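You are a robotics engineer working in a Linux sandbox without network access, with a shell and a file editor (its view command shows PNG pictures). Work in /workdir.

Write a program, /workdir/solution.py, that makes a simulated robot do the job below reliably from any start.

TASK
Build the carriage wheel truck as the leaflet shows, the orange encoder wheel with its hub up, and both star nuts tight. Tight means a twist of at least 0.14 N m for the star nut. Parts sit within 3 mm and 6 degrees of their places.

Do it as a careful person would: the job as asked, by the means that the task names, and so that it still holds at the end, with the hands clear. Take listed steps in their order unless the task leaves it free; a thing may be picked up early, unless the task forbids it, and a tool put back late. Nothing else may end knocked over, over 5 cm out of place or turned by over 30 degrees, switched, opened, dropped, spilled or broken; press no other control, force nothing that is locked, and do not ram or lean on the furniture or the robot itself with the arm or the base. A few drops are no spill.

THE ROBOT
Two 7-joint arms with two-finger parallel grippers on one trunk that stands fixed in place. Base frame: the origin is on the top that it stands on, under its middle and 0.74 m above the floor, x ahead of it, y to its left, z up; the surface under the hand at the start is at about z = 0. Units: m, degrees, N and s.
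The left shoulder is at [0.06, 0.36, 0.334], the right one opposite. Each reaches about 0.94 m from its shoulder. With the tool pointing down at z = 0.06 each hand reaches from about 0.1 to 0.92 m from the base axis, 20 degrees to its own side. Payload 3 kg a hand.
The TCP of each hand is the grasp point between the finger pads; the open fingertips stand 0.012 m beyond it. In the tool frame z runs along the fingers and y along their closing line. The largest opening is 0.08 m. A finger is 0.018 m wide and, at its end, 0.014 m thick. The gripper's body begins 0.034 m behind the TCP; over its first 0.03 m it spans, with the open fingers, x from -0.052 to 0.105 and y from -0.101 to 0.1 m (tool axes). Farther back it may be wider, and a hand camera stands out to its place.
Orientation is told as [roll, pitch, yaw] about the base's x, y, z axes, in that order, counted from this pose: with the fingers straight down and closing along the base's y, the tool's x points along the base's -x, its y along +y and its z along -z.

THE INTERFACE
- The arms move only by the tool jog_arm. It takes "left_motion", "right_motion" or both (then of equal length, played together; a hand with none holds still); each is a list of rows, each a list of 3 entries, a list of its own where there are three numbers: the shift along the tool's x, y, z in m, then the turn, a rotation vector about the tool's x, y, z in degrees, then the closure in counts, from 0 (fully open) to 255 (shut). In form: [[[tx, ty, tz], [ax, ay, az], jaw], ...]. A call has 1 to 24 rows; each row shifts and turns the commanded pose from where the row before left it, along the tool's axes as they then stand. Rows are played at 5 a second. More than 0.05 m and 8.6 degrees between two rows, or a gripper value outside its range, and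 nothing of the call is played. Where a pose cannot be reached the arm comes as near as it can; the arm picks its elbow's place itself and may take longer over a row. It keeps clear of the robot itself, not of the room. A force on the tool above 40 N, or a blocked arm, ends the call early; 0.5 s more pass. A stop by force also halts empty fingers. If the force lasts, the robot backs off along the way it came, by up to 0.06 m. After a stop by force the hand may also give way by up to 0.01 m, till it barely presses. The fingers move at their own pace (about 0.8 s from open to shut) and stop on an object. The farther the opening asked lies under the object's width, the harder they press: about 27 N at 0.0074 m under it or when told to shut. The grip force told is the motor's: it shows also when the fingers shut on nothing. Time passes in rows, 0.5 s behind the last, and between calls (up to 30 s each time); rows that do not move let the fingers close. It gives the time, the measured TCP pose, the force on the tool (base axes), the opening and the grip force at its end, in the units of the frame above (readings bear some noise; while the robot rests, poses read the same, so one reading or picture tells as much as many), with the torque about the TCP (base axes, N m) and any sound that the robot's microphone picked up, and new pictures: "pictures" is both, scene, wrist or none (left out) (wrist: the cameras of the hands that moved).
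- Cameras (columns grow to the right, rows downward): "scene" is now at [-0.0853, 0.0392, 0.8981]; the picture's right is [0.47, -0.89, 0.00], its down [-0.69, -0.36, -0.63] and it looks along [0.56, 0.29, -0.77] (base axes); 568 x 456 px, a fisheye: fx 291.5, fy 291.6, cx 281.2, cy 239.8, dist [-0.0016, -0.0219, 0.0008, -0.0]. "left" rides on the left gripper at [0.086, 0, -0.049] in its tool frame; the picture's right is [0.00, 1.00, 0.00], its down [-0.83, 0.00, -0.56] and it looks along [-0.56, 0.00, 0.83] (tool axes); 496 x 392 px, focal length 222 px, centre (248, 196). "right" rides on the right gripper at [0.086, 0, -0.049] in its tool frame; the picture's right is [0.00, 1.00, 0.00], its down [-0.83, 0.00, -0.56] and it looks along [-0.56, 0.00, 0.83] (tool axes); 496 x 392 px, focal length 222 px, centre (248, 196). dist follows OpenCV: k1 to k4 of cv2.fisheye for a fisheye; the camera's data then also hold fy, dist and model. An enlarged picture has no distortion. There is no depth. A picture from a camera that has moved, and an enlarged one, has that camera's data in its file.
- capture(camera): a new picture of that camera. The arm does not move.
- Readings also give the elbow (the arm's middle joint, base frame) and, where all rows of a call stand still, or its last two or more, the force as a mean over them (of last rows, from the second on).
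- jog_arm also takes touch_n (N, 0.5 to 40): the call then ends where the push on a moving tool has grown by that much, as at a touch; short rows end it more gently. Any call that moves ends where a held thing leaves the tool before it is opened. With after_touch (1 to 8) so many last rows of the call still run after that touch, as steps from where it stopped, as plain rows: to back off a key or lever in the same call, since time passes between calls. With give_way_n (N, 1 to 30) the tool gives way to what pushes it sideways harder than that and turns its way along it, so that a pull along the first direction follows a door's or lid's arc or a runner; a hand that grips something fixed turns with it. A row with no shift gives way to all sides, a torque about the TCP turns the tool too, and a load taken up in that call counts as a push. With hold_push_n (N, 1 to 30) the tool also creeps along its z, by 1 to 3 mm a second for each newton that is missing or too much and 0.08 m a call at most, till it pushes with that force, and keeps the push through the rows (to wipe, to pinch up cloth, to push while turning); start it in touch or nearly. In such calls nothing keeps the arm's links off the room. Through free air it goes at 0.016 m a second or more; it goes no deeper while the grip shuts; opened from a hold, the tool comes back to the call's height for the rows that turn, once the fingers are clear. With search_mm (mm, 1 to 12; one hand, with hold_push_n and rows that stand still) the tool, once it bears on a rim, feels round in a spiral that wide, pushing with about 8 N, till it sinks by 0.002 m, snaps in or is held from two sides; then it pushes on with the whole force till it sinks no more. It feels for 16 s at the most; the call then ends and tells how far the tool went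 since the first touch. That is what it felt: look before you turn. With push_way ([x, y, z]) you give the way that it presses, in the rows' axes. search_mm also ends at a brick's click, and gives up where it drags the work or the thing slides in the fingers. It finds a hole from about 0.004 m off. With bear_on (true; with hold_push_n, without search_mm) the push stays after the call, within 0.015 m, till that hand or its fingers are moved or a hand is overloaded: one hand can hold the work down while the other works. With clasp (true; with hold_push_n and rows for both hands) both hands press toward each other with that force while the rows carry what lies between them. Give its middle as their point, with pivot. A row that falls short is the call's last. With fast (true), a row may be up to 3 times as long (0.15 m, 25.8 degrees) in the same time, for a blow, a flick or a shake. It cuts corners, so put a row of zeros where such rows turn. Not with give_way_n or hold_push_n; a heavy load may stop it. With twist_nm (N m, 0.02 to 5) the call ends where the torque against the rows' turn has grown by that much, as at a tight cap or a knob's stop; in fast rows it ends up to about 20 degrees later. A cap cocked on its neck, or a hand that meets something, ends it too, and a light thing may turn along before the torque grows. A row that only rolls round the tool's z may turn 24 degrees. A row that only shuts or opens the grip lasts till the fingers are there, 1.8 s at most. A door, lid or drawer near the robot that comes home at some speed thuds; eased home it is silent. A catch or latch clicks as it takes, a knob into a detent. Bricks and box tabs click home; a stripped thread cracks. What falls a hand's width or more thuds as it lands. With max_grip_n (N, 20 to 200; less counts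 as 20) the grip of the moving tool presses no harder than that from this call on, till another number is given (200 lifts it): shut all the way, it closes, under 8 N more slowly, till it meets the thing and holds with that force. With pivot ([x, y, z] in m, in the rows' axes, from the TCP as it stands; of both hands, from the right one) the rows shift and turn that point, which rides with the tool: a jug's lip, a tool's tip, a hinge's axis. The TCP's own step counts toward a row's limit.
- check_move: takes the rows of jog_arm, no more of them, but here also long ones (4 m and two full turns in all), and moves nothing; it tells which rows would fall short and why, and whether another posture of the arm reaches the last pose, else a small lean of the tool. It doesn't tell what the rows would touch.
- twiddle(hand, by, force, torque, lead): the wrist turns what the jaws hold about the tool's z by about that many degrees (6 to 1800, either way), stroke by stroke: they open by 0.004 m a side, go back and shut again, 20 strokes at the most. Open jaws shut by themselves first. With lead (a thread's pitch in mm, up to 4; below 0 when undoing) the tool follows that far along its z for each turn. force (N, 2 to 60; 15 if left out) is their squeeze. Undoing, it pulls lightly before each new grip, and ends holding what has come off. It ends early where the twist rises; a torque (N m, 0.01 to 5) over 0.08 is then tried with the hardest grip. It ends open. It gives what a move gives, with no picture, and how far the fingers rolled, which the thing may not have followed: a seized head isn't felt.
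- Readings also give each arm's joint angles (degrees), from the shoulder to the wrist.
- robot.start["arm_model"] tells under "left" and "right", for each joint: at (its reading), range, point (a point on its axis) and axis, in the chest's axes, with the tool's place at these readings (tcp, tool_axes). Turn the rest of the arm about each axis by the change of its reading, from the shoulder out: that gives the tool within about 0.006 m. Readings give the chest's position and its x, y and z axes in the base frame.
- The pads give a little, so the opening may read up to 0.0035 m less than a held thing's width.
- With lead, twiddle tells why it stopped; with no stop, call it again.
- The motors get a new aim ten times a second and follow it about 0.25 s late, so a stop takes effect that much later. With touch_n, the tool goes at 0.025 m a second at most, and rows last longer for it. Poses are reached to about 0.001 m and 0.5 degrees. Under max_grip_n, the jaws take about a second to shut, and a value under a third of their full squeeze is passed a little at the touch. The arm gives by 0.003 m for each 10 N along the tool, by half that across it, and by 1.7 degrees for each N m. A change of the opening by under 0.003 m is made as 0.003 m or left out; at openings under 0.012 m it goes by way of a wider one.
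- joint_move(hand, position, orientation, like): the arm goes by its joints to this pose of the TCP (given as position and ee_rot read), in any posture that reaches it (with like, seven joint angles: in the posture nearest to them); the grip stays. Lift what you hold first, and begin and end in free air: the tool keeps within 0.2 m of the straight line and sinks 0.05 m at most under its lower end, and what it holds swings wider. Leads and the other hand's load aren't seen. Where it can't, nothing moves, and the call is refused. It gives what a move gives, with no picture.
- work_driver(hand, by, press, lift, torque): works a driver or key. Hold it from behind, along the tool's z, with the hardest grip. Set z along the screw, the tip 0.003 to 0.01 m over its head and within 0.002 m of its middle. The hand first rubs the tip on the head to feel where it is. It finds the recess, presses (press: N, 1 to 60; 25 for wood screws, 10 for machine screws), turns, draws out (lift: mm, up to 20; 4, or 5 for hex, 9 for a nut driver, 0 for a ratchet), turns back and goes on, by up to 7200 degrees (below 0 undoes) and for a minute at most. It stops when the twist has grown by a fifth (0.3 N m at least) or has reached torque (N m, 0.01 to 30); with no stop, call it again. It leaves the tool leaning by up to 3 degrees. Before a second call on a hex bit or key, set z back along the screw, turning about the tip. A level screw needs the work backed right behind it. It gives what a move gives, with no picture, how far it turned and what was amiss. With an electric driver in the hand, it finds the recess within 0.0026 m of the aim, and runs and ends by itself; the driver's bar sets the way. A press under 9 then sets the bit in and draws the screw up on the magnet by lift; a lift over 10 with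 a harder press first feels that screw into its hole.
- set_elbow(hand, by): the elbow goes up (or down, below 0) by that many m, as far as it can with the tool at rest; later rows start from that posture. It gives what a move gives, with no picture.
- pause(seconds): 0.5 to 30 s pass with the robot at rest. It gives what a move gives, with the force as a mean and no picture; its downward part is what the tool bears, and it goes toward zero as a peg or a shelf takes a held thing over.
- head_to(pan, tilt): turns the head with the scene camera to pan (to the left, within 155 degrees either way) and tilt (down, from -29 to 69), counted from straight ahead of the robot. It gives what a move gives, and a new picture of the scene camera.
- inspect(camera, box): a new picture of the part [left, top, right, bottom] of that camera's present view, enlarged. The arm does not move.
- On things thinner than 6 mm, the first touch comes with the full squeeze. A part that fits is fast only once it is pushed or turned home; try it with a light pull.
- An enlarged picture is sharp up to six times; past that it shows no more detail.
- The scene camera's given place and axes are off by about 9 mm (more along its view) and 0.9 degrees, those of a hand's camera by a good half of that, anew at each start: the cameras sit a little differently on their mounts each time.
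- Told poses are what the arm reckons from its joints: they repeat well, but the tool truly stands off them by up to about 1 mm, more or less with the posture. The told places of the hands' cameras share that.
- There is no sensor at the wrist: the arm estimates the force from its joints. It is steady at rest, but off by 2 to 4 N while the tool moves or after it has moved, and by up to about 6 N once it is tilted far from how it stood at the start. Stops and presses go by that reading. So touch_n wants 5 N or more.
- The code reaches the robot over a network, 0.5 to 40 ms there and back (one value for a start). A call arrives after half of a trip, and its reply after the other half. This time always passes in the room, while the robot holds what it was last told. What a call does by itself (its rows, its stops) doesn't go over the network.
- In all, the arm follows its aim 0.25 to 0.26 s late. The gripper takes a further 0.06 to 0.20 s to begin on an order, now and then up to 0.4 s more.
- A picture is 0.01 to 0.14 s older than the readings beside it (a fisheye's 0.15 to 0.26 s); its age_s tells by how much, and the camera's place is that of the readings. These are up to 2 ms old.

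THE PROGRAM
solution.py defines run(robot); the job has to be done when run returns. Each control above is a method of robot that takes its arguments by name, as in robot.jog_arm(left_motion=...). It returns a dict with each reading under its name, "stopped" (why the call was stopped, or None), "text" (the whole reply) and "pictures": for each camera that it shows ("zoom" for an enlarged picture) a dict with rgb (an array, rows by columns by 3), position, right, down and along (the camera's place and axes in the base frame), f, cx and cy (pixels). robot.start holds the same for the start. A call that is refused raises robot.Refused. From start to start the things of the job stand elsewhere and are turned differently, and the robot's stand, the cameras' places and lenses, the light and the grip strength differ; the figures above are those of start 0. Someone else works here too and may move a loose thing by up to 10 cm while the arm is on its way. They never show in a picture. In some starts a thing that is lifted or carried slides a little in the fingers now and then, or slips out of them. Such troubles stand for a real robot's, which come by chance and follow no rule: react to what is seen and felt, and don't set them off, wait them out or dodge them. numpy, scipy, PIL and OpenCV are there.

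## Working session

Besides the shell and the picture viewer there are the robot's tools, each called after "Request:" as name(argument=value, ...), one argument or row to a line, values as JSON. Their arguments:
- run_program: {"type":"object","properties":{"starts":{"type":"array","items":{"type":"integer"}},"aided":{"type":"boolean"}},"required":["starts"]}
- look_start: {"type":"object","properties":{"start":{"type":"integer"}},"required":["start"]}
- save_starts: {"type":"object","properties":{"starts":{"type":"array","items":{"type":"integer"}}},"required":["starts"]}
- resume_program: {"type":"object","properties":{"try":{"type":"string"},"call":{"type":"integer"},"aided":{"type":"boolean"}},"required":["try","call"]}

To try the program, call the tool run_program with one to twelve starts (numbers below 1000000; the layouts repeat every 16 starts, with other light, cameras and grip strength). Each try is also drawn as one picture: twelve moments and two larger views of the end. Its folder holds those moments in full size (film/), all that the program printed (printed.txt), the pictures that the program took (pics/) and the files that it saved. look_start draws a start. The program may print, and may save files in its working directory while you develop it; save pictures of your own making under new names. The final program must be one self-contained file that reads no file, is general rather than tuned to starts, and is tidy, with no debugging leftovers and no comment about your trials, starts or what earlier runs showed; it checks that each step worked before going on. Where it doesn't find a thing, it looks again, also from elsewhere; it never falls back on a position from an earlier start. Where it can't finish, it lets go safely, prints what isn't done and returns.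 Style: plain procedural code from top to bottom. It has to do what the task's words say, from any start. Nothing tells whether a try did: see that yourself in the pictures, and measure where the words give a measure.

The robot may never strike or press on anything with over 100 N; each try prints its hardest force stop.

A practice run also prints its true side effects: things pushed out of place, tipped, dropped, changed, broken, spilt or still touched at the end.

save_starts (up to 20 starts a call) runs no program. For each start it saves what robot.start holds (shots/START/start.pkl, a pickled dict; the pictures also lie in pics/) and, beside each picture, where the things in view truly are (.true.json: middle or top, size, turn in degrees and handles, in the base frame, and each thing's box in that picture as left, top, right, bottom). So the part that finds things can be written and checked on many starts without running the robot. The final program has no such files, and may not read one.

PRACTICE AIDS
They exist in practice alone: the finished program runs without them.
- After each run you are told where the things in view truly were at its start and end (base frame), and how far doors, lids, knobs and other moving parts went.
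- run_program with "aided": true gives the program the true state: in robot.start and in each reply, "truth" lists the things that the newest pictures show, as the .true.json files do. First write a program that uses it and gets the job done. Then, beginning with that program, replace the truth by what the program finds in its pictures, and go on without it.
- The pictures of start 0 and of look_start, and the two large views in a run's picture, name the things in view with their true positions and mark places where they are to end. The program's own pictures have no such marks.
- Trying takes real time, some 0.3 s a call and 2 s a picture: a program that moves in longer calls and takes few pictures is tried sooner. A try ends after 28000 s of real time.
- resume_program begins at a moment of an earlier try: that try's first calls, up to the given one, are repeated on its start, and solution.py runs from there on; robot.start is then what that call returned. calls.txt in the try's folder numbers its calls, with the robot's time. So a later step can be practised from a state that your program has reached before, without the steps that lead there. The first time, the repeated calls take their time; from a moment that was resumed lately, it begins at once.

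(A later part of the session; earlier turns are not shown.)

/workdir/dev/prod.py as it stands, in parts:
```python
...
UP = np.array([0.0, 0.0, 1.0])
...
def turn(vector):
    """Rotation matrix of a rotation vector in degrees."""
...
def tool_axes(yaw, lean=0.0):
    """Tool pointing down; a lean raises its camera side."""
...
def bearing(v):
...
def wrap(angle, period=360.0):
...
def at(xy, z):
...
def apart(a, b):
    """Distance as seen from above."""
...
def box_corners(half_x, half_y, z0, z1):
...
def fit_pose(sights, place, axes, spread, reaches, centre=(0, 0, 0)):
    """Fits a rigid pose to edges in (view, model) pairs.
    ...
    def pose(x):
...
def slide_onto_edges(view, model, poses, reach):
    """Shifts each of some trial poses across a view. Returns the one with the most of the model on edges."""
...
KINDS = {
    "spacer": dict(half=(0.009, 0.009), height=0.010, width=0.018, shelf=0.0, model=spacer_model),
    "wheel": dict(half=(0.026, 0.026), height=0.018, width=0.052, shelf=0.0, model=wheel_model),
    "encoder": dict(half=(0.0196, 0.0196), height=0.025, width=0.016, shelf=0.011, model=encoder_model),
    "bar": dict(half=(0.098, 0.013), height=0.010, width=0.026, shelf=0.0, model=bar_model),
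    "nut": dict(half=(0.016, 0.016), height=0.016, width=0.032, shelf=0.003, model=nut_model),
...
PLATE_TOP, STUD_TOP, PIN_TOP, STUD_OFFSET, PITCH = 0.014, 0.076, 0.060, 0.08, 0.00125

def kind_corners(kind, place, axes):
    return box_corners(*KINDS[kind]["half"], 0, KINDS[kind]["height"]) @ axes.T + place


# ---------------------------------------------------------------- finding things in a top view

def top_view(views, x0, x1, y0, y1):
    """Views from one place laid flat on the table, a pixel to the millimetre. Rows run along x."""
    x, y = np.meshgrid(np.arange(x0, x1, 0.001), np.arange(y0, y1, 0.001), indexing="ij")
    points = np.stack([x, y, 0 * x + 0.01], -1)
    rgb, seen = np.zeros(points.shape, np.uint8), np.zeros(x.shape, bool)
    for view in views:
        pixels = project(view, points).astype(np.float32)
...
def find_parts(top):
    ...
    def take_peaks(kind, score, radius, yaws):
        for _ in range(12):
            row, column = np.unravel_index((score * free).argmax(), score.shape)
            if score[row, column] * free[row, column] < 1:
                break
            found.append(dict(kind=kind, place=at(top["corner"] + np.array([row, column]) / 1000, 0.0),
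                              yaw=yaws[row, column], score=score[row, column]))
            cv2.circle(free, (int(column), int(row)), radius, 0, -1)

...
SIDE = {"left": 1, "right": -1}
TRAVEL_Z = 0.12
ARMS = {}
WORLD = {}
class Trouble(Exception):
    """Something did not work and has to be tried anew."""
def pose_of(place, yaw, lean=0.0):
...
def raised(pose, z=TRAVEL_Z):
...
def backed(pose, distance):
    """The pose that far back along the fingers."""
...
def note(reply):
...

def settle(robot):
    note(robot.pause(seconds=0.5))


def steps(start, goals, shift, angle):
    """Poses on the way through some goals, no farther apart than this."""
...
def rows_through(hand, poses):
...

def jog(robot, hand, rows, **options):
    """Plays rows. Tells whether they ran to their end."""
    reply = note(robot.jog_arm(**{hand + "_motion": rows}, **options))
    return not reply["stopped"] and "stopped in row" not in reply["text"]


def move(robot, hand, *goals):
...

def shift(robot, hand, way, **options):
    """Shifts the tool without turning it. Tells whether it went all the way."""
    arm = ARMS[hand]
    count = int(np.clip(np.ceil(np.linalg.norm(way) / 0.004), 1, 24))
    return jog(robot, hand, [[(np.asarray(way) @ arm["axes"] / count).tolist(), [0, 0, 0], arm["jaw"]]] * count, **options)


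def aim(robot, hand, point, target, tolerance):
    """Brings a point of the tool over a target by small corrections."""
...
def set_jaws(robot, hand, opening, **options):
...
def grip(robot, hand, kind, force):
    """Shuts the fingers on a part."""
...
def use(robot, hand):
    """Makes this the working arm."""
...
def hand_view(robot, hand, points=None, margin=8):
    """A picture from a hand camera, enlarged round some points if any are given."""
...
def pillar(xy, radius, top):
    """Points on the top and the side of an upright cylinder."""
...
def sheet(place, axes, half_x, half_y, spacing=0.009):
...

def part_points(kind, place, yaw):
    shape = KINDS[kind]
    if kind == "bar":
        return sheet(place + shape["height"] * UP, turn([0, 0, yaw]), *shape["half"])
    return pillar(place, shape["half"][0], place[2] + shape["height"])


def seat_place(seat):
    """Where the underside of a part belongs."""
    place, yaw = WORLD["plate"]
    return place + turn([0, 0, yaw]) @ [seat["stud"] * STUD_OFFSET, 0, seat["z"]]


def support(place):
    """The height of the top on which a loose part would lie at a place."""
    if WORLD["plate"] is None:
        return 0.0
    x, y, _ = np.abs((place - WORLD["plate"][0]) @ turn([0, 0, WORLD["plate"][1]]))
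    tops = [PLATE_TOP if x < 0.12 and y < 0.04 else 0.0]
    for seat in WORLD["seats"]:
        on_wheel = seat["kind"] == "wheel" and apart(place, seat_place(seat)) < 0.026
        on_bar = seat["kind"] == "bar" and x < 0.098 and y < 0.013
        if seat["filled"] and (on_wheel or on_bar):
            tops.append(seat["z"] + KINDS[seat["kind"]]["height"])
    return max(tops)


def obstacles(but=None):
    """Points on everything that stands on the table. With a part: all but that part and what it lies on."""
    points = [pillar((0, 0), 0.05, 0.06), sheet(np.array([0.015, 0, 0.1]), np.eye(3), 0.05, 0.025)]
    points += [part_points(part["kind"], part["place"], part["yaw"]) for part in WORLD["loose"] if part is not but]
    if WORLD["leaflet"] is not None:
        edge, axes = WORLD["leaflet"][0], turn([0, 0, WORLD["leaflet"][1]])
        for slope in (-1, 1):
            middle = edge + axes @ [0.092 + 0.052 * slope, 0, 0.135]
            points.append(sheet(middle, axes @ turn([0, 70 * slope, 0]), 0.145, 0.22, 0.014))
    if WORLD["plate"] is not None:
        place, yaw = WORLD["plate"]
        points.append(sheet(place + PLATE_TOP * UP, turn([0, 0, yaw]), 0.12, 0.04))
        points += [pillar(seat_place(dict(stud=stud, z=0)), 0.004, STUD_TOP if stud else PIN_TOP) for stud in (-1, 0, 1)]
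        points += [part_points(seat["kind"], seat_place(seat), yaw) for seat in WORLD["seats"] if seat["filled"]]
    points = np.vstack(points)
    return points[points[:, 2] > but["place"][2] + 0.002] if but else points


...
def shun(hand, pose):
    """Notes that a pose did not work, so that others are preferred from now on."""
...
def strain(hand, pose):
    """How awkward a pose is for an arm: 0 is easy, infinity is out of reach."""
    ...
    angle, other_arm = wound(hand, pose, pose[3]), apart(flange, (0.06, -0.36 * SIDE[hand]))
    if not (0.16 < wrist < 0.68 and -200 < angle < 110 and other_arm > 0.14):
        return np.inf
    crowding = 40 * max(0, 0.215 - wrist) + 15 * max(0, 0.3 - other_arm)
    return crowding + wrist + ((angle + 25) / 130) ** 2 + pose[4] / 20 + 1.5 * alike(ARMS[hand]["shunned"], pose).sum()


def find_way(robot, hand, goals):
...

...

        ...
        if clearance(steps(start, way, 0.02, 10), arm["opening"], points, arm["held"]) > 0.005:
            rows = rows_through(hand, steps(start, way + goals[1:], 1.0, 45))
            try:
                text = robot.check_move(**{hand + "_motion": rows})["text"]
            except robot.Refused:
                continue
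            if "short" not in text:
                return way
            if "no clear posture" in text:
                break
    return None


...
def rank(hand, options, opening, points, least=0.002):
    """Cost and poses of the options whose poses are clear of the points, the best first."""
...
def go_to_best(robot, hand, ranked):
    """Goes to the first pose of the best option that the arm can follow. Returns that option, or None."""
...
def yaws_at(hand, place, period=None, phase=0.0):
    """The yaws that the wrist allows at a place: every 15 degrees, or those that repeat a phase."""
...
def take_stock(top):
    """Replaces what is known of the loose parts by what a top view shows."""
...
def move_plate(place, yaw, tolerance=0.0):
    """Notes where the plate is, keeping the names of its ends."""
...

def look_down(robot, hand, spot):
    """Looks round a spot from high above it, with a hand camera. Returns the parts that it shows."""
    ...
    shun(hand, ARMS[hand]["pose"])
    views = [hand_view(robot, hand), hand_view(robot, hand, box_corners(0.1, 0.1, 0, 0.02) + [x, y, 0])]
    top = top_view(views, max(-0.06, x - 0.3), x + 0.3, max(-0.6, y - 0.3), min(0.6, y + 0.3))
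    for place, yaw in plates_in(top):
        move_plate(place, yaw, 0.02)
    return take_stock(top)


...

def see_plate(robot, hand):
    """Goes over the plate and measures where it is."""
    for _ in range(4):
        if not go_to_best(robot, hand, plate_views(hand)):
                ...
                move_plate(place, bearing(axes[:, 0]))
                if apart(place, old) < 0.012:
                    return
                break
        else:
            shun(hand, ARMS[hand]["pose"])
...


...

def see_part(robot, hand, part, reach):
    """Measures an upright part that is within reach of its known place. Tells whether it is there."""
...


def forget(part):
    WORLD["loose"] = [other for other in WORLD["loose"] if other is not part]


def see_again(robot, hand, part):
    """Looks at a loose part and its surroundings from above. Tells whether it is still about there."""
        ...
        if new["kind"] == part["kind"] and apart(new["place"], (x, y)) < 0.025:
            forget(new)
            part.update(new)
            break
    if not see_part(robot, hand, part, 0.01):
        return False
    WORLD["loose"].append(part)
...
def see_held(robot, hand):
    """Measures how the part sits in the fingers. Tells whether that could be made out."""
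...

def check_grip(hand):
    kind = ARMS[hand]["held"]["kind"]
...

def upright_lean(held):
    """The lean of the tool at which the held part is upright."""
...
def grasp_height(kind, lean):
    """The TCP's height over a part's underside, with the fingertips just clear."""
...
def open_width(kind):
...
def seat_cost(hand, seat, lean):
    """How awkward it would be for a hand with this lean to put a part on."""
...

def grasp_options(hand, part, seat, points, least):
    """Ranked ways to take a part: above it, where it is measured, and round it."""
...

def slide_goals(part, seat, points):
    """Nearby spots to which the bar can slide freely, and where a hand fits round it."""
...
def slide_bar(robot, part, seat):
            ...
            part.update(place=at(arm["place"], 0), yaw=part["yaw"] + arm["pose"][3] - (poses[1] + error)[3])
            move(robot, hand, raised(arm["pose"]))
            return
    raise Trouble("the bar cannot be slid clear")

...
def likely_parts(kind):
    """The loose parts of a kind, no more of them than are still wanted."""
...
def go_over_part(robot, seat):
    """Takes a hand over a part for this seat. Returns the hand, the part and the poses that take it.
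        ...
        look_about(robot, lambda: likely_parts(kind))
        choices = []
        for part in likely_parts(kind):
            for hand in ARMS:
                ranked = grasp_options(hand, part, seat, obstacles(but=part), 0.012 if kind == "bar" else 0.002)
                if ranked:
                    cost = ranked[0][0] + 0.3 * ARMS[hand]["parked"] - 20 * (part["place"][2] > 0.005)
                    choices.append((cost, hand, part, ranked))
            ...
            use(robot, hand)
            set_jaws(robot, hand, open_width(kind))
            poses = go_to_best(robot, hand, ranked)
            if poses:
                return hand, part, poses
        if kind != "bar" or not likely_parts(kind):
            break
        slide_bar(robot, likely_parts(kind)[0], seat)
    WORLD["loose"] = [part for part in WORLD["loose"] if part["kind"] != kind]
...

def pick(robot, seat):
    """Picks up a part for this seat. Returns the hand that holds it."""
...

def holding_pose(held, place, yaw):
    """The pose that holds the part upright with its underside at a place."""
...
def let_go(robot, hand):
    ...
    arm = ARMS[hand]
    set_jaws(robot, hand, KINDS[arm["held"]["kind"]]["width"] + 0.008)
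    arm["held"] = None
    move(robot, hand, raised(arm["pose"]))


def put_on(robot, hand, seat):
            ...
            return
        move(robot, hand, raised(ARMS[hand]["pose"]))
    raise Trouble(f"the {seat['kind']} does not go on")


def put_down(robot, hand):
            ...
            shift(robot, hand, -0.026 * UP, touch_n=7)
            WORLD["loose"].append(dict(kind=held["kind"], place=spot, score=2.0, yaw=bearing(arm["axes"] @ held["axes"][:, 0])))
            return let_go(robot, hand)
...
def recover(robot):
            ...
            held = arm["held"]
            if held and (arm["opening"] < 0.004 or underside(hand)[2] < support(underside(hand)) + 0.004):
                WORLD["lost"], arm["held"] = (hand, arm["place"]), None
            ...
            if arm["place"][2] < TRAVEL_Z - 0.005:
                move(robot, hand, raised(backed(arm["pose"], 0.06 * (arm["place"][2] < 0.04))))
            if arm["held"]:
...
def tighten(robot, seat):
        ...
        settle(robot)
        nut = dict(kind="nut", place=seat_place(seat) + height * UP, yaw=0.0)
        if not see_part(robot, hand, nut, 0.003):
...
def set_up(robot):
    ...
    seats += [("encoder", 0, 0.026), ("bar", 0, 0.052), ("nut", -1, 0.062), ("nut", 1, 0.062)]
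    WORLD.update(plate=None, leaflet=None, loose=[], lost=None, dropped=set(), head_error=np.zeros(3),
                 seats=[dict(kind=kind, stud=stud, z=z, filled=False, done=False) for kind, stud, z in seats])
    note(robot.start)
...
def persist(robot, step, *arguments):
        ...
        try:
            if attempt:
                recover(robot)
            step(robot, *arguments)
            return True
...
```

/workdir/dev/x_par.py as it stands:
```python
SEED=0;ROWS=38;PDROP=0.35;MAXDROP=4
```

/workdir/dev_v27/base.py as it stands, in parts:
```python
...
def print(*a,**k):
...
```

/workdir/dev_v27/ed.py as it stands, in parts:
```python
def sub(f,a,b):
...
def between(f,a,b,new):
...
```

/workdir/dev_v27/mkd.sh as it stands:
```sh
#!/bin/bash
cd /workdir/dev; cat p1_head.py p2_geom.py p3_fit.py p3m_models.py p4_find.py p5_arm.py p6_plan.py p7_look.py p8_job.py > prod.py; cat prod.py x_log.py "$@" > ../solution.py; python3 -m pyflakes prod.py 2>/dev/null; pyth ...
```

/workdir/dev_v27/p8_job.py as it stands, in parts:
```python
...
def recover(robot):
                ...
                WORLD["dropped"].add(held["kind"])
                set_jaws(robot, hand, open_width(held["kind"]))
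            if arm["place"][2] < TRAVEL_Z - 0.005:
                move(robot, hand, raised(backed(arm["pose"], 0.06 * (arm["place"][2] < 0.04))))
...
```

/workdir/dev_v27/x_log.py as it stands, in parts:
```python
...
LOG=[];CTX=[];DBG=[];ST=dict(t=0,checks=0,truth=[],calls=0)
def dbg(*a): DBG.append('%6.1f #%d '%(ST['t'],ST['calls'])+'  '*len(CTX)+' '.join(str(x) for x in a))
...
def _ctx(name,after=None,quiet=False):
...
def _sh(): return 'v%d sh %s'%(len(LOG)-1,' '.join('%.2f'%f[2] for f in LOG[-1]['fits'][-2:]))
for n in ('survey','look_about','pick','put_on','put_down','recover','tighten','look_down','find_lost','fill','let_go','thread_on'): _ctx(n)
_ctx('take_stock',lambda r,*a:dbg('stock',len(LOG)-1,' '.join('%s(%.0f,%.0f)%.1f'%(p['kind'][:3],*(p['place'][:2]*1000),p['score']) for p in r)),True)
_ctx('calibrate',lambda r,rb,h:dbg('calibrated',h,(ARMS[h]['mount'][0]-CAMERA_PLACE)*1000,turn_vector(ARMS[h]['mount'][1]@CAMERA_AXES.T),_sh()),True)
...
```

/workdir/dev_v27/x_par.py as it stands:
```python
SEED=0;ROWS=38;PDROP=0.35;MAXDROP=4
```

View /workdir/pics/m.png

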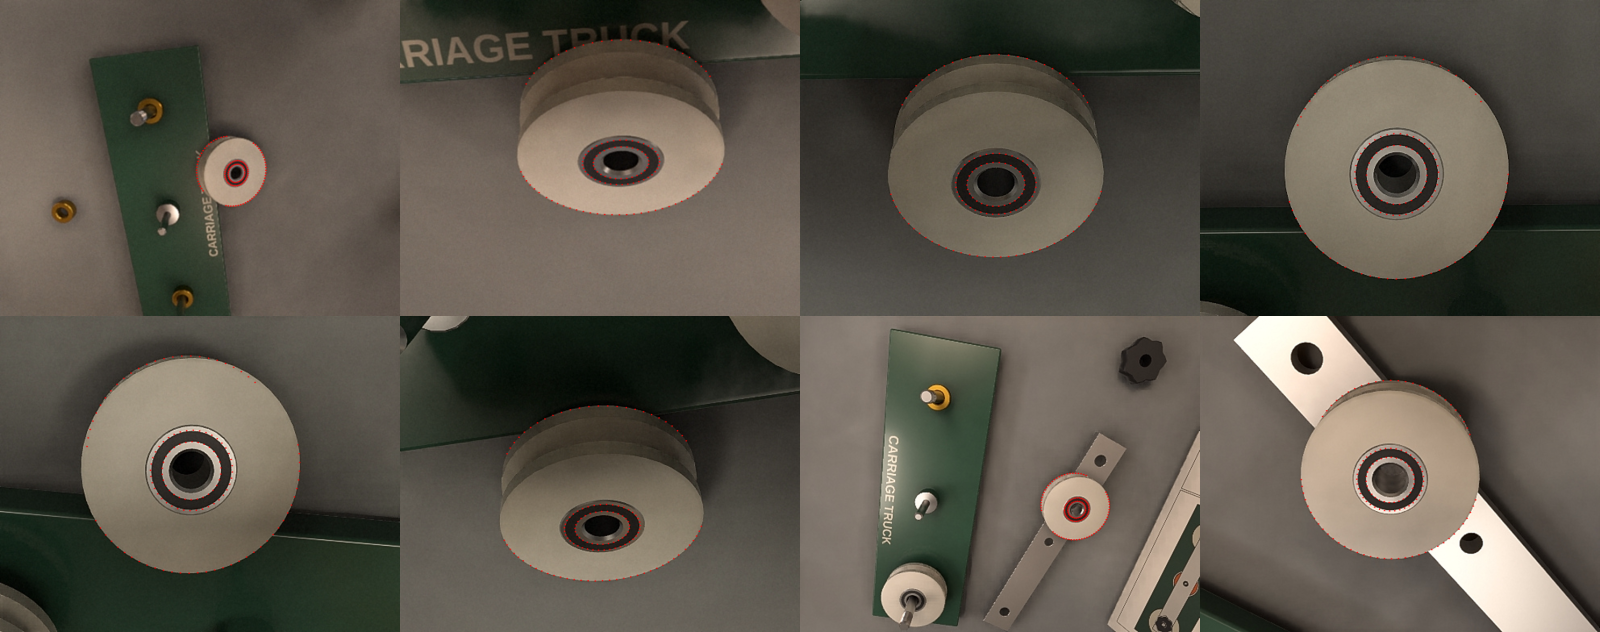

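```bash
cd /workdir/dev; cat ed.py; cat > e30.py <<'EOF'
from ed import *
# --- parts carry a tilt
sub('p4_find.py','''            found.append(dict(kind=kind, place=at(top["corner"] + np.array([row, column]) / 1000, 0.0),
                              yaw=yaws[row, column], score=score[row, column]))
''','''            place = at(top["corner"] + np.array([row, column]) / 1000, 0.0)
            found.append(new_part(kind, place, yaws[row, column], score[row, column]))
''')
sub('p3m_models.py','''def kind_corners(kind, place, axes):
    return box_corners(*KINDS[kind]["half"], 0, KINDS[kind]["height"]) @ axes.T + place
''','''def kind_corners(kind, place, axes):
    return box_corners(*KINDS[kind]["half"], 0, KINDS[kind]["height"]) @ axes.T + place


def new_part(kind, place, yaw, score):
    """studied: it is known how it lies. perched: it lies on top of something, or leans on it."""
    return dict(kind=kind, place=place, yaw=yaw, tilt=np.eye(3), score=score, studied=False, perched=False)


def part_axes(part):
    return part["tilt"] @ turn([0, 0, part["yaw"]])
''')
# --- arm
sub('p5_arm.py','''    """Plays rows. Tells whether they ran to their end."""
    reply = note(robot.jog_arm(**{hand + "_motion": rows}, **options))
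''','''    """Plays rows. Tells whether they ran to their end."""
    reply = note(robot.jog_arm(**{hand + "_motion": rows}, **options))
    check_grip(hand)
''')
sub('p5_arm.py','''def jog(robot, hand, rows, **options):''','''def is_empty(hand):
    """Whether the fingers are shut farther than any part lets them."""
    return ARMS[hand]["opening"] < 0.012


def check_grip(hand):
    if ARMS[hand]["held"] and is_empty(hand):
        raise Trouble(f"the {ARMS[hand]['held']['kind']} has slipped out of the fingers")


def jog(robot, hand, rows, **options):''')
sub('p5_arm.py','''def shift(robot, hand, way, **options):''','''def why_not(robot, hand, goals):
    """Why the arm could not go through some goals, or None if it can."""
    try:
        rows = rows_through(hand, steps(ARMS[hand]["pose"], goals, 1.0, 45))
        text = robot.check_move(**{hand + "_motion": rows})["text"]
    except robot.Refused as refusal:
        return str(refusal)
    return text if "short" in text else None


def rise(robot, hand, *goals):
    """Moves up through some goals, or a little beside them where the robot's own body is in the way."""
    swerves = [pose_of(size * turn([0, 0, way])[:, 0], 0) for size in (0.005, 0.015) for way in range(0, 360, 60)]
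    ways = ([goal + swerve for goal in goals] for swerve in [0] + swerves)
    move(robot, hand, *next((way for way in ways if not why_not(robot, hand, way)), goals))


def shift(robot, hand, way, **options):''')
# --- plan
between('p6_plan.py','def part_points(kind, place, yaw):','def seat_place(seat):','''def part_points(kind, place, axes):
    shape = KINDS[kind]
    if kind == "bar":
        return sheet(place + shape["height"] * axes[:, 2], axes, *shape["half"])
    return pillar((0, 0), shape["half"][0], shape["height"]) @ axes.T + place


''')
sub('p6_plan.py','''part_points(part["kind"], part["place"], part["yaw"])''','''part_points(part["kind"], part["place"], part_axes(part))''')
sub('p6_plan.py','''        place, yaw = WORLD["plate"]
        points.append(sheet(place + PLATE_TOP * UP, turn([0, 0, yaw]), 0.12, 0.04))
''','''        axes = turn([0, 0, WORLD["plate"][1]])
        points.append(sheet(WORLD["plate"][0] + PLATE_TOP * UP, axes, 0.12, 0.04))
''')
sub('p6_plan.py','''part_points(seat["kind"], seat_place(seat), yaw)''','''part_points(seat["kind"], seat_place(seat), axes)''')
sub('p6_plan.py','''points[points[:, 2] > but["place"][2] + 0.002] if but''','''points[(points - but["place"]) @ but["tilt"][:, 2] > 0.002] if but''')
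sub('p6_plan.py','''    if not (0.16 < wrist < 0.68 and -200 < angle < 110 and other_arm > 0.14):''','''    if not (0.16 < wrist < 0.68 and -200 < angle < 110 and other_arm > 0.14):''')
sub('p6_plan.py','''pose[4] / 20 + 1.5''','''abs(pose[4]) / 20 + 1.5''')
sub('p6_plan.py','''            rows = rows_through(hand, steps(start, way + goals[1:], 1.0, 45))
            try:
                text = robot.check_move(**{hand + "_motion": rows})["text"]
            except robot.Refused:
                continue
            if "short" not in text:
                return way
            if "no clear posture" in text:
                break
''','''            reason = why_not(robot, hand, way + goals[1:])
            if not reason:
                return way
            if "no clear posture" in reason:
                break
''')
# --- look
sub('p7_look.py','''    if WORLD["plate"] is None:
        WORLD["plate"] = place, yaw
    else:
        old_place, old_yaw = WORLD["plate"]
        if apart(place, old_place) + 0.002 * abs(wrap(yaw - old_yaw, 180)) >= tolerance:
            WORLD["plate"] = place, old_yaw + wrap(yaw - old_yaw, 180)
''','''    old_place, old_yaw = WORLD["plate"] or (place, yaw)
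    if WORLD["plate"] is None or apart(place, old_place) + 0.002 * abs(wrap(yaw - old_yaw, 180)) >= tolerance:
        WORLD.update(plate=(place, old_yaw + wrap(yaw - old_yaw, 180)), measured_by=None)
''')
between('p7_look.py','def look_down(robot, hand, spot):','    views = [hand_view(robot, hand), hand_view','''def go_above(robot, hand, spot):
    """Takes a hand camera high above a spot, to another pose each time. Tells whether it got there."""
    options = [[pose_of(at(spot, z), yaw, lean)] for z in (0.22, 0.3) for lean in (15, 30) for yaw in yaws_at(hand, spot)]
    if not go_to_best(robot, hand, rank(hand, options, 0.08, obstacles())):
        return False
    settle(robot)
    shun(hand, ARMS[hand]["pose"])
    return True


def look_down(robot, hand, spot):
    """Looks round a spot with a hand camera."""
    x, y = spot[:2]
    if not go_above(robot, hand, spot):
        return
''')
sub('p7_look.py','''        move_plate(place, yaw, 0.02)
    return take_stock(top)
''','''        move_plate(place, yaw, 0.02)
    take_stock(top)
''')
sub('p7_look.py','''                if apart(place, old) < 0.012:
                    return
''','''                if apart(place, old) < 0.012:
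                    WORLD["measured_by"] = hand
                    return
''')
between('p7_look.py','def see_part(robot, hand, part, reach):','def forget(part):','''def fit_part(view, kind, poses, reach, perched):
    """Fits a part, from the likeliest of some trial poses at one height. Only a perched one may tilt or rise."""
    eye, place, model = view["place"], poses[0][0], KINDS[kind]["model"]
    pixels = int(np.clip(reach * view["f"] / np.linalg.norm(place - eye), 4, 90))
    start, axes = slide_onto_edges(view, model, poses, pixels)
    start = eye + (start - eye) * (place - eye)[2] / (start - eye)[2]
    if perched:
        return fit_pose([(view, model)], start, axes, [0.01, 0.01, 0.01, 10, 10, 4], (16, 10, 6, 3, 3))
    return fit_pose([(view, model)], start, axes, [0.003, 0.003, 0.0004, 1e-4, 1e-4, 4], (12, 6, 3, 3))


def move_part(part, place, axes):
    yaw = bearing(axes[:, 0])
    part.update(place=place, yaw=yaw, tilt=axes @ turn([0, 0, -yaw]))


def see_part(robot, hand, part, reach):
    """Measures a part that is within reach of its known place. Tells whether it is there."""
    kind, place, axes = part["kind"], part["place"], part_axes(part)
    view = hand_view(robot, hand, kind_corners(kind, place, axes), 6 + 1000 * reach)
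    spins = {"nut": np.arange(0, 51, 5.7), "bar": np.arange(-3, 3.1, 0.5)}.get(kind, [0])
    poses = [(place, axes @ turn([0, 0, spin])) for spin in spins]
    place, axes, share = fit_part(view, kind, poses, reach, part["perched"])
    if share > 0.45:
        move_part(part, place, axes)
    return share > 0.45


def study(robot, part):
    """Finds how a part lies that may have fallen: flat, or perched on something."""
    hand = min(ARMS, key=lambda hand: 0.2 * ARMS[hand]["parked"] - SIDE[hand] * part["place"][1])
    use(robot, hand)
    part["studied"] = True
    if not go_above(robot, hand, part["place"]):
        return
    kind, place = part["kind"], part["place"]
    view = hand_view(robot, hand, kind_corners(kind, place, part_axes(part)), 16)
    spins = {"nut": np.arange(0, 51, 10.3), "bar": np.arange(-3, 3.1, 1.5)}.get(kind, [0])
    uprights = [turn([0, 0, part["yaw"] + spin]) for spin in spins]
    fits = []
    for angle, perched in ((0, False), (0, True), (12, True), (24, True), (36, True)):
        tilts = [turn(angle * uprights[0] @ turn([0, 0, way])[:, 0]) for way in range(0, 360 if angle else 1, 45)]
        lifted = place + KINDS[kind]["half"][0] * np.sin(np.radians(angle)) * UP
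        poses = [(lifted, tilt @ upright) for tilt in tilts for upright in uprights]
        fits.append((*fit_part(view, kind, poses, 0.012, perched), perched))
    place, axes, share, perched = max(fits, key=lambda fit: fit[2] - 0.1 * fit[3])
    if share > 0.6:
        move_part(part, place, axes)
        part["perched"] = perched


''')
sub('p7_look.py','''            forget(new)
            part.update(new)
            break
''','''            forget(new)
            if not part["perched"]:
                part.update(place=new["place"], yaw=new["yaw"], score=new["score"])
            break
''')
between('p7_look.py','def check_grip(hand):','def upright_lean(held):','')
# --- job
between('p8_job.py','def grasp_options(','def slide_goals(','''def slant(part, yaw):
    """How far a part leans the way that a tool with this yaw would."""
    up = part["tilt"][:, 2] @ turn([0, 0, yaw])
    return np.degrees(np.arctan2(up[0], up[2]))


def grasp_pose(part, yaw, lean):
    """The pose that takes a part. This lean is counted from the part's axis."""
    place = part["place"] + grasp_height(part["kind"], lean) * part["tilt"][:, 2]
    return pose_of(place, yaw, lean + slant(part, yaw))


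def grasp_options(hand, part, seat, points, least):
    """Ranked ways to take a part: above it, where it is measured, and round it. The pads lie along its axis."""
    kind, ranked = part["kind"], []
    yaws = yaws_at(hand, part["place"], 180 if kind == "bar" else None, part["yaw"])
    yaws = [yaw for yaw in yaws if kind == "bar" or abs(part["tilt"][:, 2] @ tool_axes(yaw)[:, 1]) < 0.12]
    for lean in (0, 15) if kind == "bar" else (0, 15, 30, 45):
        grasps = [grasp_pose(part, yaw, lean) for yaw in yaws]
        options = [[raised(backed(grasp, 0.06), TRAVEL_Z + part["place"][2]), backed(grasp, 0.06), grasp]
                   for grasp in grasps if -8 < grasp[4] < 47]
        later = seat_cost(hand, seat, lean)
        ranked += [(cost + later, poses) for cost, poses in rank(hand, options, open_width(kind), points, least)]
    return sorted(ranked, key=first)


''')
sub('p8_job.py','''        choices = []
        for part in likely_parts(kind):
            for hand in ARMS:
''','''        choices = []
        for part in likely_parts(kind):
            if kind in WORLD["dropped"] and not part["studied"]:
                study(robot, part)
            for hand in ARMS:
''')
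sub('p8_job.py','''            set_jaws(robot, hand, open_width(kind))
            poses = go_to_best(robot, hand, ranked)
            if poses:
                return hand, part, poses
''','''            set_jaws(robot, hand, open_width(kind))
            if WORLD["measured_by"] != hand:
                see_plate(robot, hand)
            poses = go_to_best(robot, hand, ranked)
            if poses:
                return hand, part, poses
''')
between('p8_job.py','def pick(robot, seat):','def holding_pose(','''def find_grasp(robot, seat):
    """Measures a part from above. Returns the hand, the part, and the yaw and the lean with which to take it."""
    kind = seat["kind"]
    for _ in range(4):
        hand, part, (_, _, planned) = go_over_part(robot, seat)
        yaw, lean = planned[3], planned[4] - slant(part, planned[3])
        settle(robot)
        if not see_again(robot, hand, part):
            shun(hand, planned)
            continue
        if kind == "bar":
            yaw += wrap(part["yaw"] - yaw, 180)
        grasp = grasp_pose(part, yaw, lean)
        if np.linalg.norm(grasp[:3] - planned[:3]) < 0.025:
            if rank(hand, [[backed(grasp, 0.06), grasp]], open_width(kind), obstacles(but=part)):
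                return hand, part, yaw, lean
    raise Trouble(f"no {kind} was where it had been seen")


def pick(robot, seat):
    """Picks up a part for this seat. Returns the hand that holds it."""
    hand, part, yaw, lean = find_grasp(robot, seat)
    arm, kind, grasp = ARMS[hand], seat["kind"], grasp_pose(part, yaw, lean)
    move(robot, hand, backed(grasp, 0.06), backed(grasp, 0.035))
    settle(robot)
    if not see_part(robot, hand, part, 0.003):
        raise Trouble(f"the {kind} is no longer there")
    grasp[:3] = grasp_pose(part, yaw, lean)[:3]
    aim(robot, hand, np.zeros(3), backed(grasp, 0.035)[:3], 0.0006)
    shift(robot, hand, grasp[:3] - arm["place"], touch_n=9)
    if arm["place"][2] > grasp[2] + 0.003:
        raise Trouble(f"the fingers did not get round the {kind}")
    gripped = grip(robot, hand, kind, 200)
    forget(part)
    upright = tool_axes(arm["pose"][3], arm["pose"][4] - slant(part, yaw))
    arm["held"] = dict(kind=kind, place=(part["place"] - arm["place"]) @ arm["axes"] * [1, 0, 1], share=0.6,
                       axes=upright.T @ turn([0, 0, part["yaw"] if kind == "nut" else arm["pose"][3]]))
    if not gripped:
        raise Trouble(f"the {kind} is not gripped as it should be")
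    see_held(robot, hand)
    near_post = kind == "bar" and apart(grasp, (0, 0)) < 0.2
    away = pose_of(part["place"] / np.linalg.norm(part["place"]) * 0.025 * near_post, 0)
    rise(robot, hand, backed(grasp, 0.03) + away, raised(backed(grasp, 0.06), TRAVEL_Z + part["place"][2]) + away)
    return hand


''')
sub('p8_job.py','''    set_jaws(robot, hand, KINDS[arm["held"]["kind"]]["width"] + 0.008)
    arm["held"] = None
    move(robot, hand, raised(arm["pose"]))
''','''    kind, arm["held"] = arm["held"]["kind"], None
    set_jaws(robot, hand, KINDS[kind]["width"] + 0.008)
    rise(robot, hand, raised(arm["pose"]))
''')
sub('p8_job.py','''        see_plate(robot, hand)
        check_grip(hand)
        if thread_on''','''        if attempt:
            see_plate(robot, hand)
        if thread_on''')
sub('p8_job.py','''            return
        move(robot, hand, raised(ARMS[hand]["pose"]))
    raise Trouble(f"the {seat['kind']} does not go on")''','''            return
        rise(robot, hand, raised(ARMS[hand]["pose"]))
    raise Trouble(f"the {seat['kind']} does not go on")''')
sub('p8_job.py','''WORLD["loose"].append(dict(kind=held["kind"], place=spot, score=2.0, yaw=bearing(arm["axes"] @ held["axes"][:, 0])))''','''WORLD["loose"].append(new_part(held["kind"], spot, bearing(arm["axes"] @ held["axes"][:, 0]), 2.0))''')
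sub('p8_job.py','''    settle(robot)
    for hand, arm in ARMS.items():
        if not arm["parked"]:''','''    settle(robot)
    WORLD["measured_by"] = None
    for hand, arm in ARMS.items():
        if not arm["parked"]:''')
sub('p8_job.py','''(arm["opening"] < 0.004 or underside''','''(is_empty(hand) or underside''')
sub('p8_job.py','''move(robot, hand, raised(backed(arm["pose"], 0.06 * (arm["place"][2] < 0.04))))''','''rise(robot, hand, raised(backed(arm["pose"], 0.06 * (arm["place"][2] < 0.04))))''')
sub('p8_job.py','''nut = dict(kind="nut", place=seat_place(seat) + height * UP, yaw=0.0)''','''nut = new_part("nut", seat_place(seat) + height * UP, 0.0, 1.0)''')
sub('p8_job.py','''            move(robot, hand, raised(ARMS[hand]["pose"]))
            return hand
''','''            rise(robot, hand, raised(ARMS[hand]["pose"]))
            return hand
''')
sub('p8_job.py','''            move(robot, hand, raised(arm["pose"]))
            return
    raise Trouble("the bar cannot''','''            rise(robot, hand, raised(arm["pose"]))
            return
    raise Trouble("the bar cannot''')
sub('p8_job.py','''WORLD.update(plate=None, leaflet=None, loose=[], lost=None, dropped=set(), head_error=np.zeros(3),
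''','''WORLD.update(plate=None, measured_by=None, leaflet=None, loose=[], lost=None, dropped=set(), head_error=np.zeros(3),
''')
sub('x_log.py',"'let_go','thread_on'): _ctx(n)","'let_go','thread_on'): _ctx(n)\n_ctx('study',lambda r,rb,p:dbg('studied',p['kind'],p['place']*1000,'up',p['tilt'][:,2],p['perched'],'v%d'%(len(LOG)-1),' '.join('%.2f'%f[2] for f in LOG[-1]['fits'])))")
EOF
python3 e30.py; ./mkd.sh; grep -n "check_grip" prod.py
```

```text
def sub(f,a,b):
    s=open(f).read(); assert s.count(a)==1,(f,a,s.count(a)); open(f,'w').write(s.replace(a,b))
def between(f,a,b,new):
    s=open(f).read(); i=s.index(a); j=s.index(b,i) if b else len(s); open(f,'w').write(s[:i]+new+s[j:])
1613 prod.py
511:def check_grip(hand):
519:    check_grip(hand)
1054:    check_grip(hand)
```

```bash
cd /workdir/dev; python3 - <<'EOF'
from ed import *
sub('p8_job.py','''                set_jaws(robot, hand, open_width(held["kind"]))
            if arm["place"][2] < TRAVEL_Z''','''                set_jaws(robot, hand, max(open_width(held["kind"]), arm["opening"] + 0.012))
            if arm["place"][2] < TRAVEL_Z''')
EOF
cat > x_drop2.py <<'EOF'


# fault injection: drops parts near the plate's edge
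import random
_pick=pick;DROP=dict(n=0,kinds=[])
def truth_of(robot,hand,k,p):
    T=[t for t in robot.capture(camera='scene').get('truth',[])+robot.capture(camera=hand).get('truth',[]) if k in t['name'] and (k!='wheel' or 'groo' in t['name'])]
    T={tuple(t['centre']):t for t in T}.values()
    return min(T,key=lambda t:apart(t['centre'],p)+any(s['filled'] and np.linalg.norm(seat_place(s)+KINDS[s['kind']]['height']/2*UP-t['centre'])<.004 for s in WORLD['seats']),default=None)
def pick(robot,seat):
    h=_pick(robot,seat);a=ARMS[h];k=seat['kind']
    if 'rng' not in DROP: DROP['rng']=random.Random(int(robot.start['left_position'][0]*1e4)+SEED)
    R=DROP['rng']
    if R.random()<PDROP[k] and not seat.get('dropped'):
        seat['dropped']=True
        r=KINDS[k]['half'][1]
        q=np.array([R.uniform(-.1,.1),R.choice((-1,1))*(0.04+R.uniform(-0.3,0.8)*r),0])
        p=WORLD['plate'][0]+turn([0,0,WORLD['plate'][1]])@q
        if not go_to_best(robot,h,rank(h,[[pose_of(at(p,0.12),y)] for y in yaws_at(h,p)],a['opening'],obstacles())): return h
        w=int(255*(1-(a['opening']+0.005)/0.08));held=a['held'];a['held']=None
        jog(robot,h,[[[0,0,0],[0,0,0],w]]*4);jog(robot,h,[[[0,0,0],[0,0,0],255]]);a['held']=held
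        t=truth_of(robot,h,k,p)
        print('DROP %s at plate(%.0f,%.0f) ->'%(k,*(q[:2]*1e3)),t and (np.round((np.array(t['centre'])-WORLD['plate'][0])@turn([0,0,WORLD['plate'][1]])*1e3).astype(int).tolist(),'tilt',t['tilt']))
        dbg('truth',t and t['centre'])
        check_grip(h)
    return h
def tighten(robot,seat): return min(ARMS,key=lambda h:ARMS[h]['parked'])
_shh=seat_height
def seat_height(robot,hand,seat):
    r=_shh(robot,hand,seat)
    return 0 if seat['kind']=='nut' else r
EOF
echo 'SEED=0;PDROP=dict(spacer=.3,wheel=.8,encoder=.7,bar=.5,nut=.5)' > x_par.py; ./mkd.sh x_par.py x_drop2.py
```

```text
1613 prod.py
```

Request:
run_program(
  starts=[42,36,37,39,34,40],
  aided=true,
)

```text
start 42: the program ran to its end; ended at 689 s after 694 calls; force stops 0; side effects: none; picture: runs/029_start42/film.png
truly, at the start (base frame, m): truck plate middle [0.341, 0.097, 0.038], turned -7.0 degrees; grooved wheel middle [0.416, 0.275, 0.009], turned -35.0 degrees; grooved wheel middle [0.224, -0.278, 0.009], turned -158.0 degrees; encoder wheel middle [0.106, 0.077, 0.013], turned -75.0 degrees; keeper bar middle [0.423, -0.078, 0.005], turned 75.0 degrees; star nut middle [0.346, 0.347, 0.008], turned -166.0 degrees; star nut middle [0.532, -0.121, 0.008], turned -126.0 degrees; leaflet middle [0.66, 0.209, 0.133], turned -92.0 degrees
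truly, at the end (base frame, m): truck plate middle [0.341, 0.097, 0.038], turned -7.0 degrees; brass spacer middle [0.402, 0.059, 0.019], turned 88.0 degrees; grooved wheel middle [0.421, 0.089, 0.033], turned 122.0 degrees; brass spacer middle [0.421, 0.088, 0.047], turned 179.0 degrees; grooved wheel middle [0.261, 0.107, 0.033], turned 171.0 degrees; encoder wheel middle [0.106, 0.077, 0.013], turned -75.0 degrees; keeper bar middle [0.423, -0.078, 0.005], turned 75.0 degrees; star nut middle [0.346, 0.347, 0.008], turned -166.0 degrees; star nut middle [0.532, -0.121, 0.008], turned -126.0 degrees
89 DROP spacer at plate(17,40) -> ([31, 53, 4], 'tilt', 180)
89 Trouble: the spacer has slipped out of the fingers.
196 DROP wheel at plate(8,47) -> None
196 Trouble: the wheel has slipped out of the fingers.
292 DROP wheel at plate(-26,41) -> None
292 Trouble: the wheel has slipped out of the fingers.
403 DROP spacer at plate(-70,39) -> None
403 Trouble: the spacer has slipped out of the fingers.
475 Trouble: no spacer was found in reach.
493 Trouble: no spacer was found in reach.
513 Trouble: no spacer was found in reach.
552 Trouble: no spacer was found in reach.
576 Trouble: no spacer was found in reach.
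596 Trouble: no spacer was found in reach.
616 Trouble: no spacer was found in reach.
637 Trouble: no spacer was found in reach.
662 Trouble: no spacer was found in reach.
681 Trouble: no spacer was found in reach.
689 Not done: spacer, encoder, bar, nut, nut.
real 527 cpu 77 pics 114 checks 117 calls 694 elbow 0.40

start 36: the program ran to its end; ended at 577 s after 567 calls; force stops 0; side effects: none; picture: runs/029_start36/film.png
truly, at the start (base frame, m): truck plate middle [0.294, 0.107, 0.038], turned -92.0 degrees; grooved wheel middle [0.428, 0.263, 0.009], turned -57.0 degrees; grooved wheel middle [0.233, -0.112, 0.009], turned -14.0 degrees; encoder wheel middle [0.021, -0.228, 0.013], turned -81.0 degrees; keeper bar middle [0.342, -0.217, 0.005], turned -99.0 degrees; star nut middle [0.086, 0.138, 0.008], turned -134.0 degrees; star nut middle [0.139, -0.042, 0.008], turned -69.0 degrees; leaflet middle [0.555, -0.04, 0.133], turned -94.0 degrees
truly, at the end (base frame, m): truck plate middle [0.294, 0.107, 0.038], turned -92.0 degrees; brass spacer middle [0.292, 0.027, 0.047], turned 66.0 degrees; grooved wheel middle [0.291, 0.027, 0.033], turned -157.0 degrees; brass spacer middle [0.438, 0.002, 0.008], turned -65.0 degrees; grooved wheel middle [0.297, 0.187, 0.033], turned -61.0 degrees; encoder wheel middle [0.021, -0.228, 0.013], turned -81.0 degrees; keeper bar middle [0.342, -0.217, 0.005], turned -99.0 degrees; star nut middle [0.086, 0.138, 0.008], turned -134.0 degrees; star nut middle [0.139, -0.042, 0.008], turned -69.0 degrees
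138 DROP wheel at plate(-82,-32) -> ([-79, -55, 17], 'tilt', 23)
138 Trouble: the wheel has slipped out of the fingers.
232 DROP wheel at plate(-12,52) -> ([1, 88, 8], 'tilt', 0)
232 Trouble: the wheel has slipped out of the fingers.
310 DROP spacer at plate(53,-38) -> ([-99, -147, 7], 'tilt', 90)
310 Trouble: the spacer has slipped out of the fingers.
373 Trouble: no spacer was found in reach.
394 Trouble: no spacer was found in reach.
412 Trouble: no spacer was found in reach.
434 Trouble: no spacer was found in reach.
454 Trouble: no spacer was found in reach.
475 Trouble: no spacer was found in reach.
497 Trouble: no spacer was found in reach.
521 Trouble: no spacer was found in reach.
542 Trouble: no spacer was found in reach.
566 Trouble: no spacer was found in reach.
577 Not done: spacer, encoder, bar, nut, nut.
real 445 cpu 75 pics 92 checks 72 calls 567 elbow 0.47

start 37: the program ran to its end; ended at 972 s after 1049 calls; force stops 0; side effects: none; picture: runs/029_start37/film.png
truly, at the start (base frame, m): truck plate middle [0.239, -0.049, 0.038], turned 91.0 degrees; grooved wheel middle [0.497, 0.137, 0.009], turned -36.0 degrees; brass spacer middle [0.381, -0.211, 0.005], turned 86.0 degrees; grooved wheel middle [0.281, -0.25, 0.009], turned 2.0 degrees; encoder wheel middle [0.409, -0.309, 0.013], turned -125.0 degrees; keeper bar middle [0.404, -0.019, 0.005], turned -89.0 degrees; star nut middle [0.3, 0.252, 0.008], turned -88.0 degrees; star nut middle [0.44, -0.191, 0.008], turned -120.0 degrees; leaflet middle [0.615, -0.153, 0.133], turned -79.0 degrees
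truly, at the end (base frame, m): truck plate middle [0.24, -0.049, 0.038], turned 91.0 degrees; grooved wheel middle [0.24, -0.129, 0.033], turned -54.0 degrees; grooved wheel middle [0.238, 0.03, 0.033], turned 27.0 degrees; encoder wheel middle [0.24, -0.05, 0.039], turned -71.0 degrees; keeper bar middle [0.239, -0.049, 0.057], turned -89.0 degrees; star nut middle [0.24, -0.129, 0.078], turned -106.0 degrees; star nut middle [0.238, 0.031, 0.07], turned 153.0 degrees; eyelet bar middle [0.42, 0.85, 0.014], turned -96.0 degrees
265 Trouble: the wheel is no longer there.
300 DROP wheel at plate(88,59) -> ([88, 86, 8], 'tilt', 0)
300 Trouble: the wheel has slipped out of the fingers.
378 DROP wheel at plate(-100,-38) -> ([13, -100, 8], 'tilt', 0)
378 Trouble: the wheel has slipped out of the fingers.
724 DROP nut at plate(-56,-43) -> ([-79, 1, 78], 'tilt', 0)
724 Trouble: the nut has slipped out of the fingers.
752 Trouble: the nut is no longer there.
807 Trouble: the nut has slid too far in the fingers.
835 Trouble: the nut is no longer there.
894 Trouble: the nut has slid too far in the fingers.
972 The truck is built and both star nuts are tight.
real 796 cpu 93 pics 203 checks 106 calls 1049 elbow 0.45

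start 39: the program ran to its end; ended at 574 s after 590 calls; force stops 0; side effects: none; picture: runs/029_start39/film.png
truly, at the start (base frame, m): truck plate middle [0.267, 0.057, 0.038], turned -88.0 degrees; grooved wheel middle [0.405, 0.44, 0.009], turned 46.0 degrees; grooved wheel middle [0.169, -0.041, 0.009], turned -80.0 degrees; encoder wheel middle [0.305, -0.339, 0.013], turned 39.0 degrees; keeper bar middle [0.374, 0.037, 0.005], turned 73.0 degrees; star nut middle [0.406, 0.19, 0.008], turned -80.0 degrees; star nut middle [0.445, -0.21, 0.008], turned 177.0 degrees; leaflet middle [0.568, 0.163, 0.133], turned -95.0 degrees
truly, at the end (base frame, m): truck plate middle [0.267, 0.057, 0.038], turned -88.0 degrees; grooved wheel middle [0.269, -0.023, 0.033], turned -18.0 degrees; brass spacer middle [0.263, 0.137, 0.047], turned -115.0 degrees; brass spacer middle [0.269, -0.023, 0.047], turned -69.0 degrees; grooved wheel middle [0.264, 0.136, 0.033], turned -89.0 degrees; encoder wheel middle [0.266, 0.057, 0.039], turned 71.0 degrees; keeper bar middle [0.374, 0.037, 0.005], turned 73.0 degrees; star nut middle [0.406, 0.19, 0.008], turned -80.0 degrees; star nut middle [0.445, -0.21, 0.008], turned 177.0 degrees
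186 DROP wheel at plate(40,-37) -> ([40, -34, 23], 'tilt', 0)
186 Trouble: the wheel has slipped out of the fingers.
287 DROP wheel at plate(12,-56) -> ([13, -86, 15], 'tilt', 14)
287 Trouble: the wheel has slipped out of the fingers.
464 DROP encoder at plate(-55,-40) -> ([-54, -52, 20], 'tilt', 39)
464 Trouble: the encoder has slipped out of the fingers.
528 Trouble: the bar cannot be slid clear.
532 Trouble: the bar cannot be slid clear.
535 Trouble: the bar cannot be slid clear.
539 Trouble: the bar cannot be slid clear.
543 Trouble: the bar cannot be slid clear.
547 Trouble: the bar cannot be slid clear.
551 Trouble: the bar cannot be slid clear.
555 Trouble: the bar cannot be slid clear.
559 Trouble: the bar cannot be slid clear.
563 Trouble: the bar cannot be slid clear.
574 Not done: bar, nut, nut.
real 467 cpu 70 pics 120 checks 63 calls 590 elbow 0.38

start 34: the program ran to its end; ended at 709 s after 803 calls; force stops 0; side effects: none; picture: runs/029_start34/film.png
truly, at the start (base frame, m): truck plate middle [0.281, 0.006, 0.038], turned -91.0 degrees; grooved wheel middle [0.188, 0.142, 0.009], turned 169.0 degrees; brass spacer middle [0.46, 0.105, 0.005], turned -50.0 degrees; grooved wheel middle [0.115, 0.038, 0.009], turned 149.0 degrees; encoder wheel middle [0.49, -0.345, 0.013], turned -157.0 degrees; keeper bar middle [0.373, -0.078, 0.005], turned 97.0 degrees; star nut middle [0.148, 0.209, 0.008], turned -163.0 degrees; star nut middle [0.264, -0.334, 0.008], turned -170.0 degrees; leaflet middle [0.626, 0.059, 0.133], turned -87.0 degrees
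truly, at the end (base frame, m): truck plate middle [0.281, 0.006, 0.038], turned -91.0 degrees; grooved wheel middle [0.28, -0.074, 0.033], turned -137.0 degrees; grooved wheel middle [0.283, 0.086, 0.033], turned 1.0 degrees; encoder wheel middle [0.282, 0.006, 0.039], turned -58.0 degrees; keeper bar middle [0.281, 0.005, 0.057], turned 89.0 degrees; star nut middle [0.283, 0.086, 0.078], turned 140.0 degrees; star nut middle [0.279, -0.074, 0.078], turned -161.0 degrees
134 DROP wheel at plate(31,57) -> ([36, 78, 9], 'tilt', 0)
134 Trouble: the wheel has slipped out of the fingers.
232 DROP wheel at plate(-78,48) -> ([-51, 56, 17], 'tilt', 21)
232 Trouble: the wheel has slipped out of the fingers.
303 DROP spacer at plate(78,47) -> ([-109, 179, 5], 'tilt', 0)
303 Trouble: the spacer has slipped out of the fingers.
465 DROP encoder at plate(-32,-50) -> ([-42, -178, 13], 'tilt', 0)
465 Trouble: the encoder has slipped out of the fingers.
709 The truck is built and both star nuts are tight.
real 553 cpu 49 pics 159 checks 107 calls 803 elbow 0.35

start 40: the program ran to its end; ended at 903 s after 1250 calls; force stops 0; side effects: none; picture: runs/029_start40/film.png
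truly, at the start (base frame, m): truck plate middle [0.3, 0.101, 0.038], turned -90.0 degrees; grooved wheel middle [0.412, 0.187, 0.009], turned 69.0 degrees; grooved wheel middle [0.352, -0.199, 0.009], turned 165.0 degrees; encoder wheel middle [0.424, -0.01, 0.013], turned 16.0 degrees; keeper bar middle [0.088, 0.129, 0.005], turned -95.0 degrees; star nut middle [0.191, 0.119, 0.008], turned 143.0 degrees; star nut middle [0.229, -0.074, 0.008], turned -64.0 degrees; leaflet middle [0.624, 0.08, 0.133], turned -84.0 degrees
truly, at the end (base frame, m): 
92 DROP spacer at plate(-63,45) -> ([-14, 48, 8], 'tilt', 90)
92 Trouble: the spacer has slipped out of the fingers.
178 DROP wheel at plate(72,58) -> ([71, 94, 9], 'tilt', 0)
178 Trouble: the wheel has slipped out of the fingers.
293 DROP wheel at plate(78,34) -> ([78, 52, 19], 'tilt', 25)
293 Trouble: the wheel has slipped out of the fingers.
432 DROP spacer at plate(16,38) -> None
432 Trouble: the spacer has slipped out of the fingers.
491 Trouble: no spacer was found in reach.
543 Trouble: no spacer was found in reach.
591 Trouble: no spacer was found in reach.
644 Trouble: no spacer was found in reach.
691 Trouble: no spacer was found in reach.
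741 Trouble: no spacer was found in reach.
795 Trouble: no spacer was found in reach.
835 Trouble: no spacer was found in reach.
893 Trouble: no spacer was found in reach.
903 Not done: spacer, spacer, encoder, bar, nut, nut.
real 721 cpu 85 pics 124 checks 596 calls 1250 elbow 0.40
```

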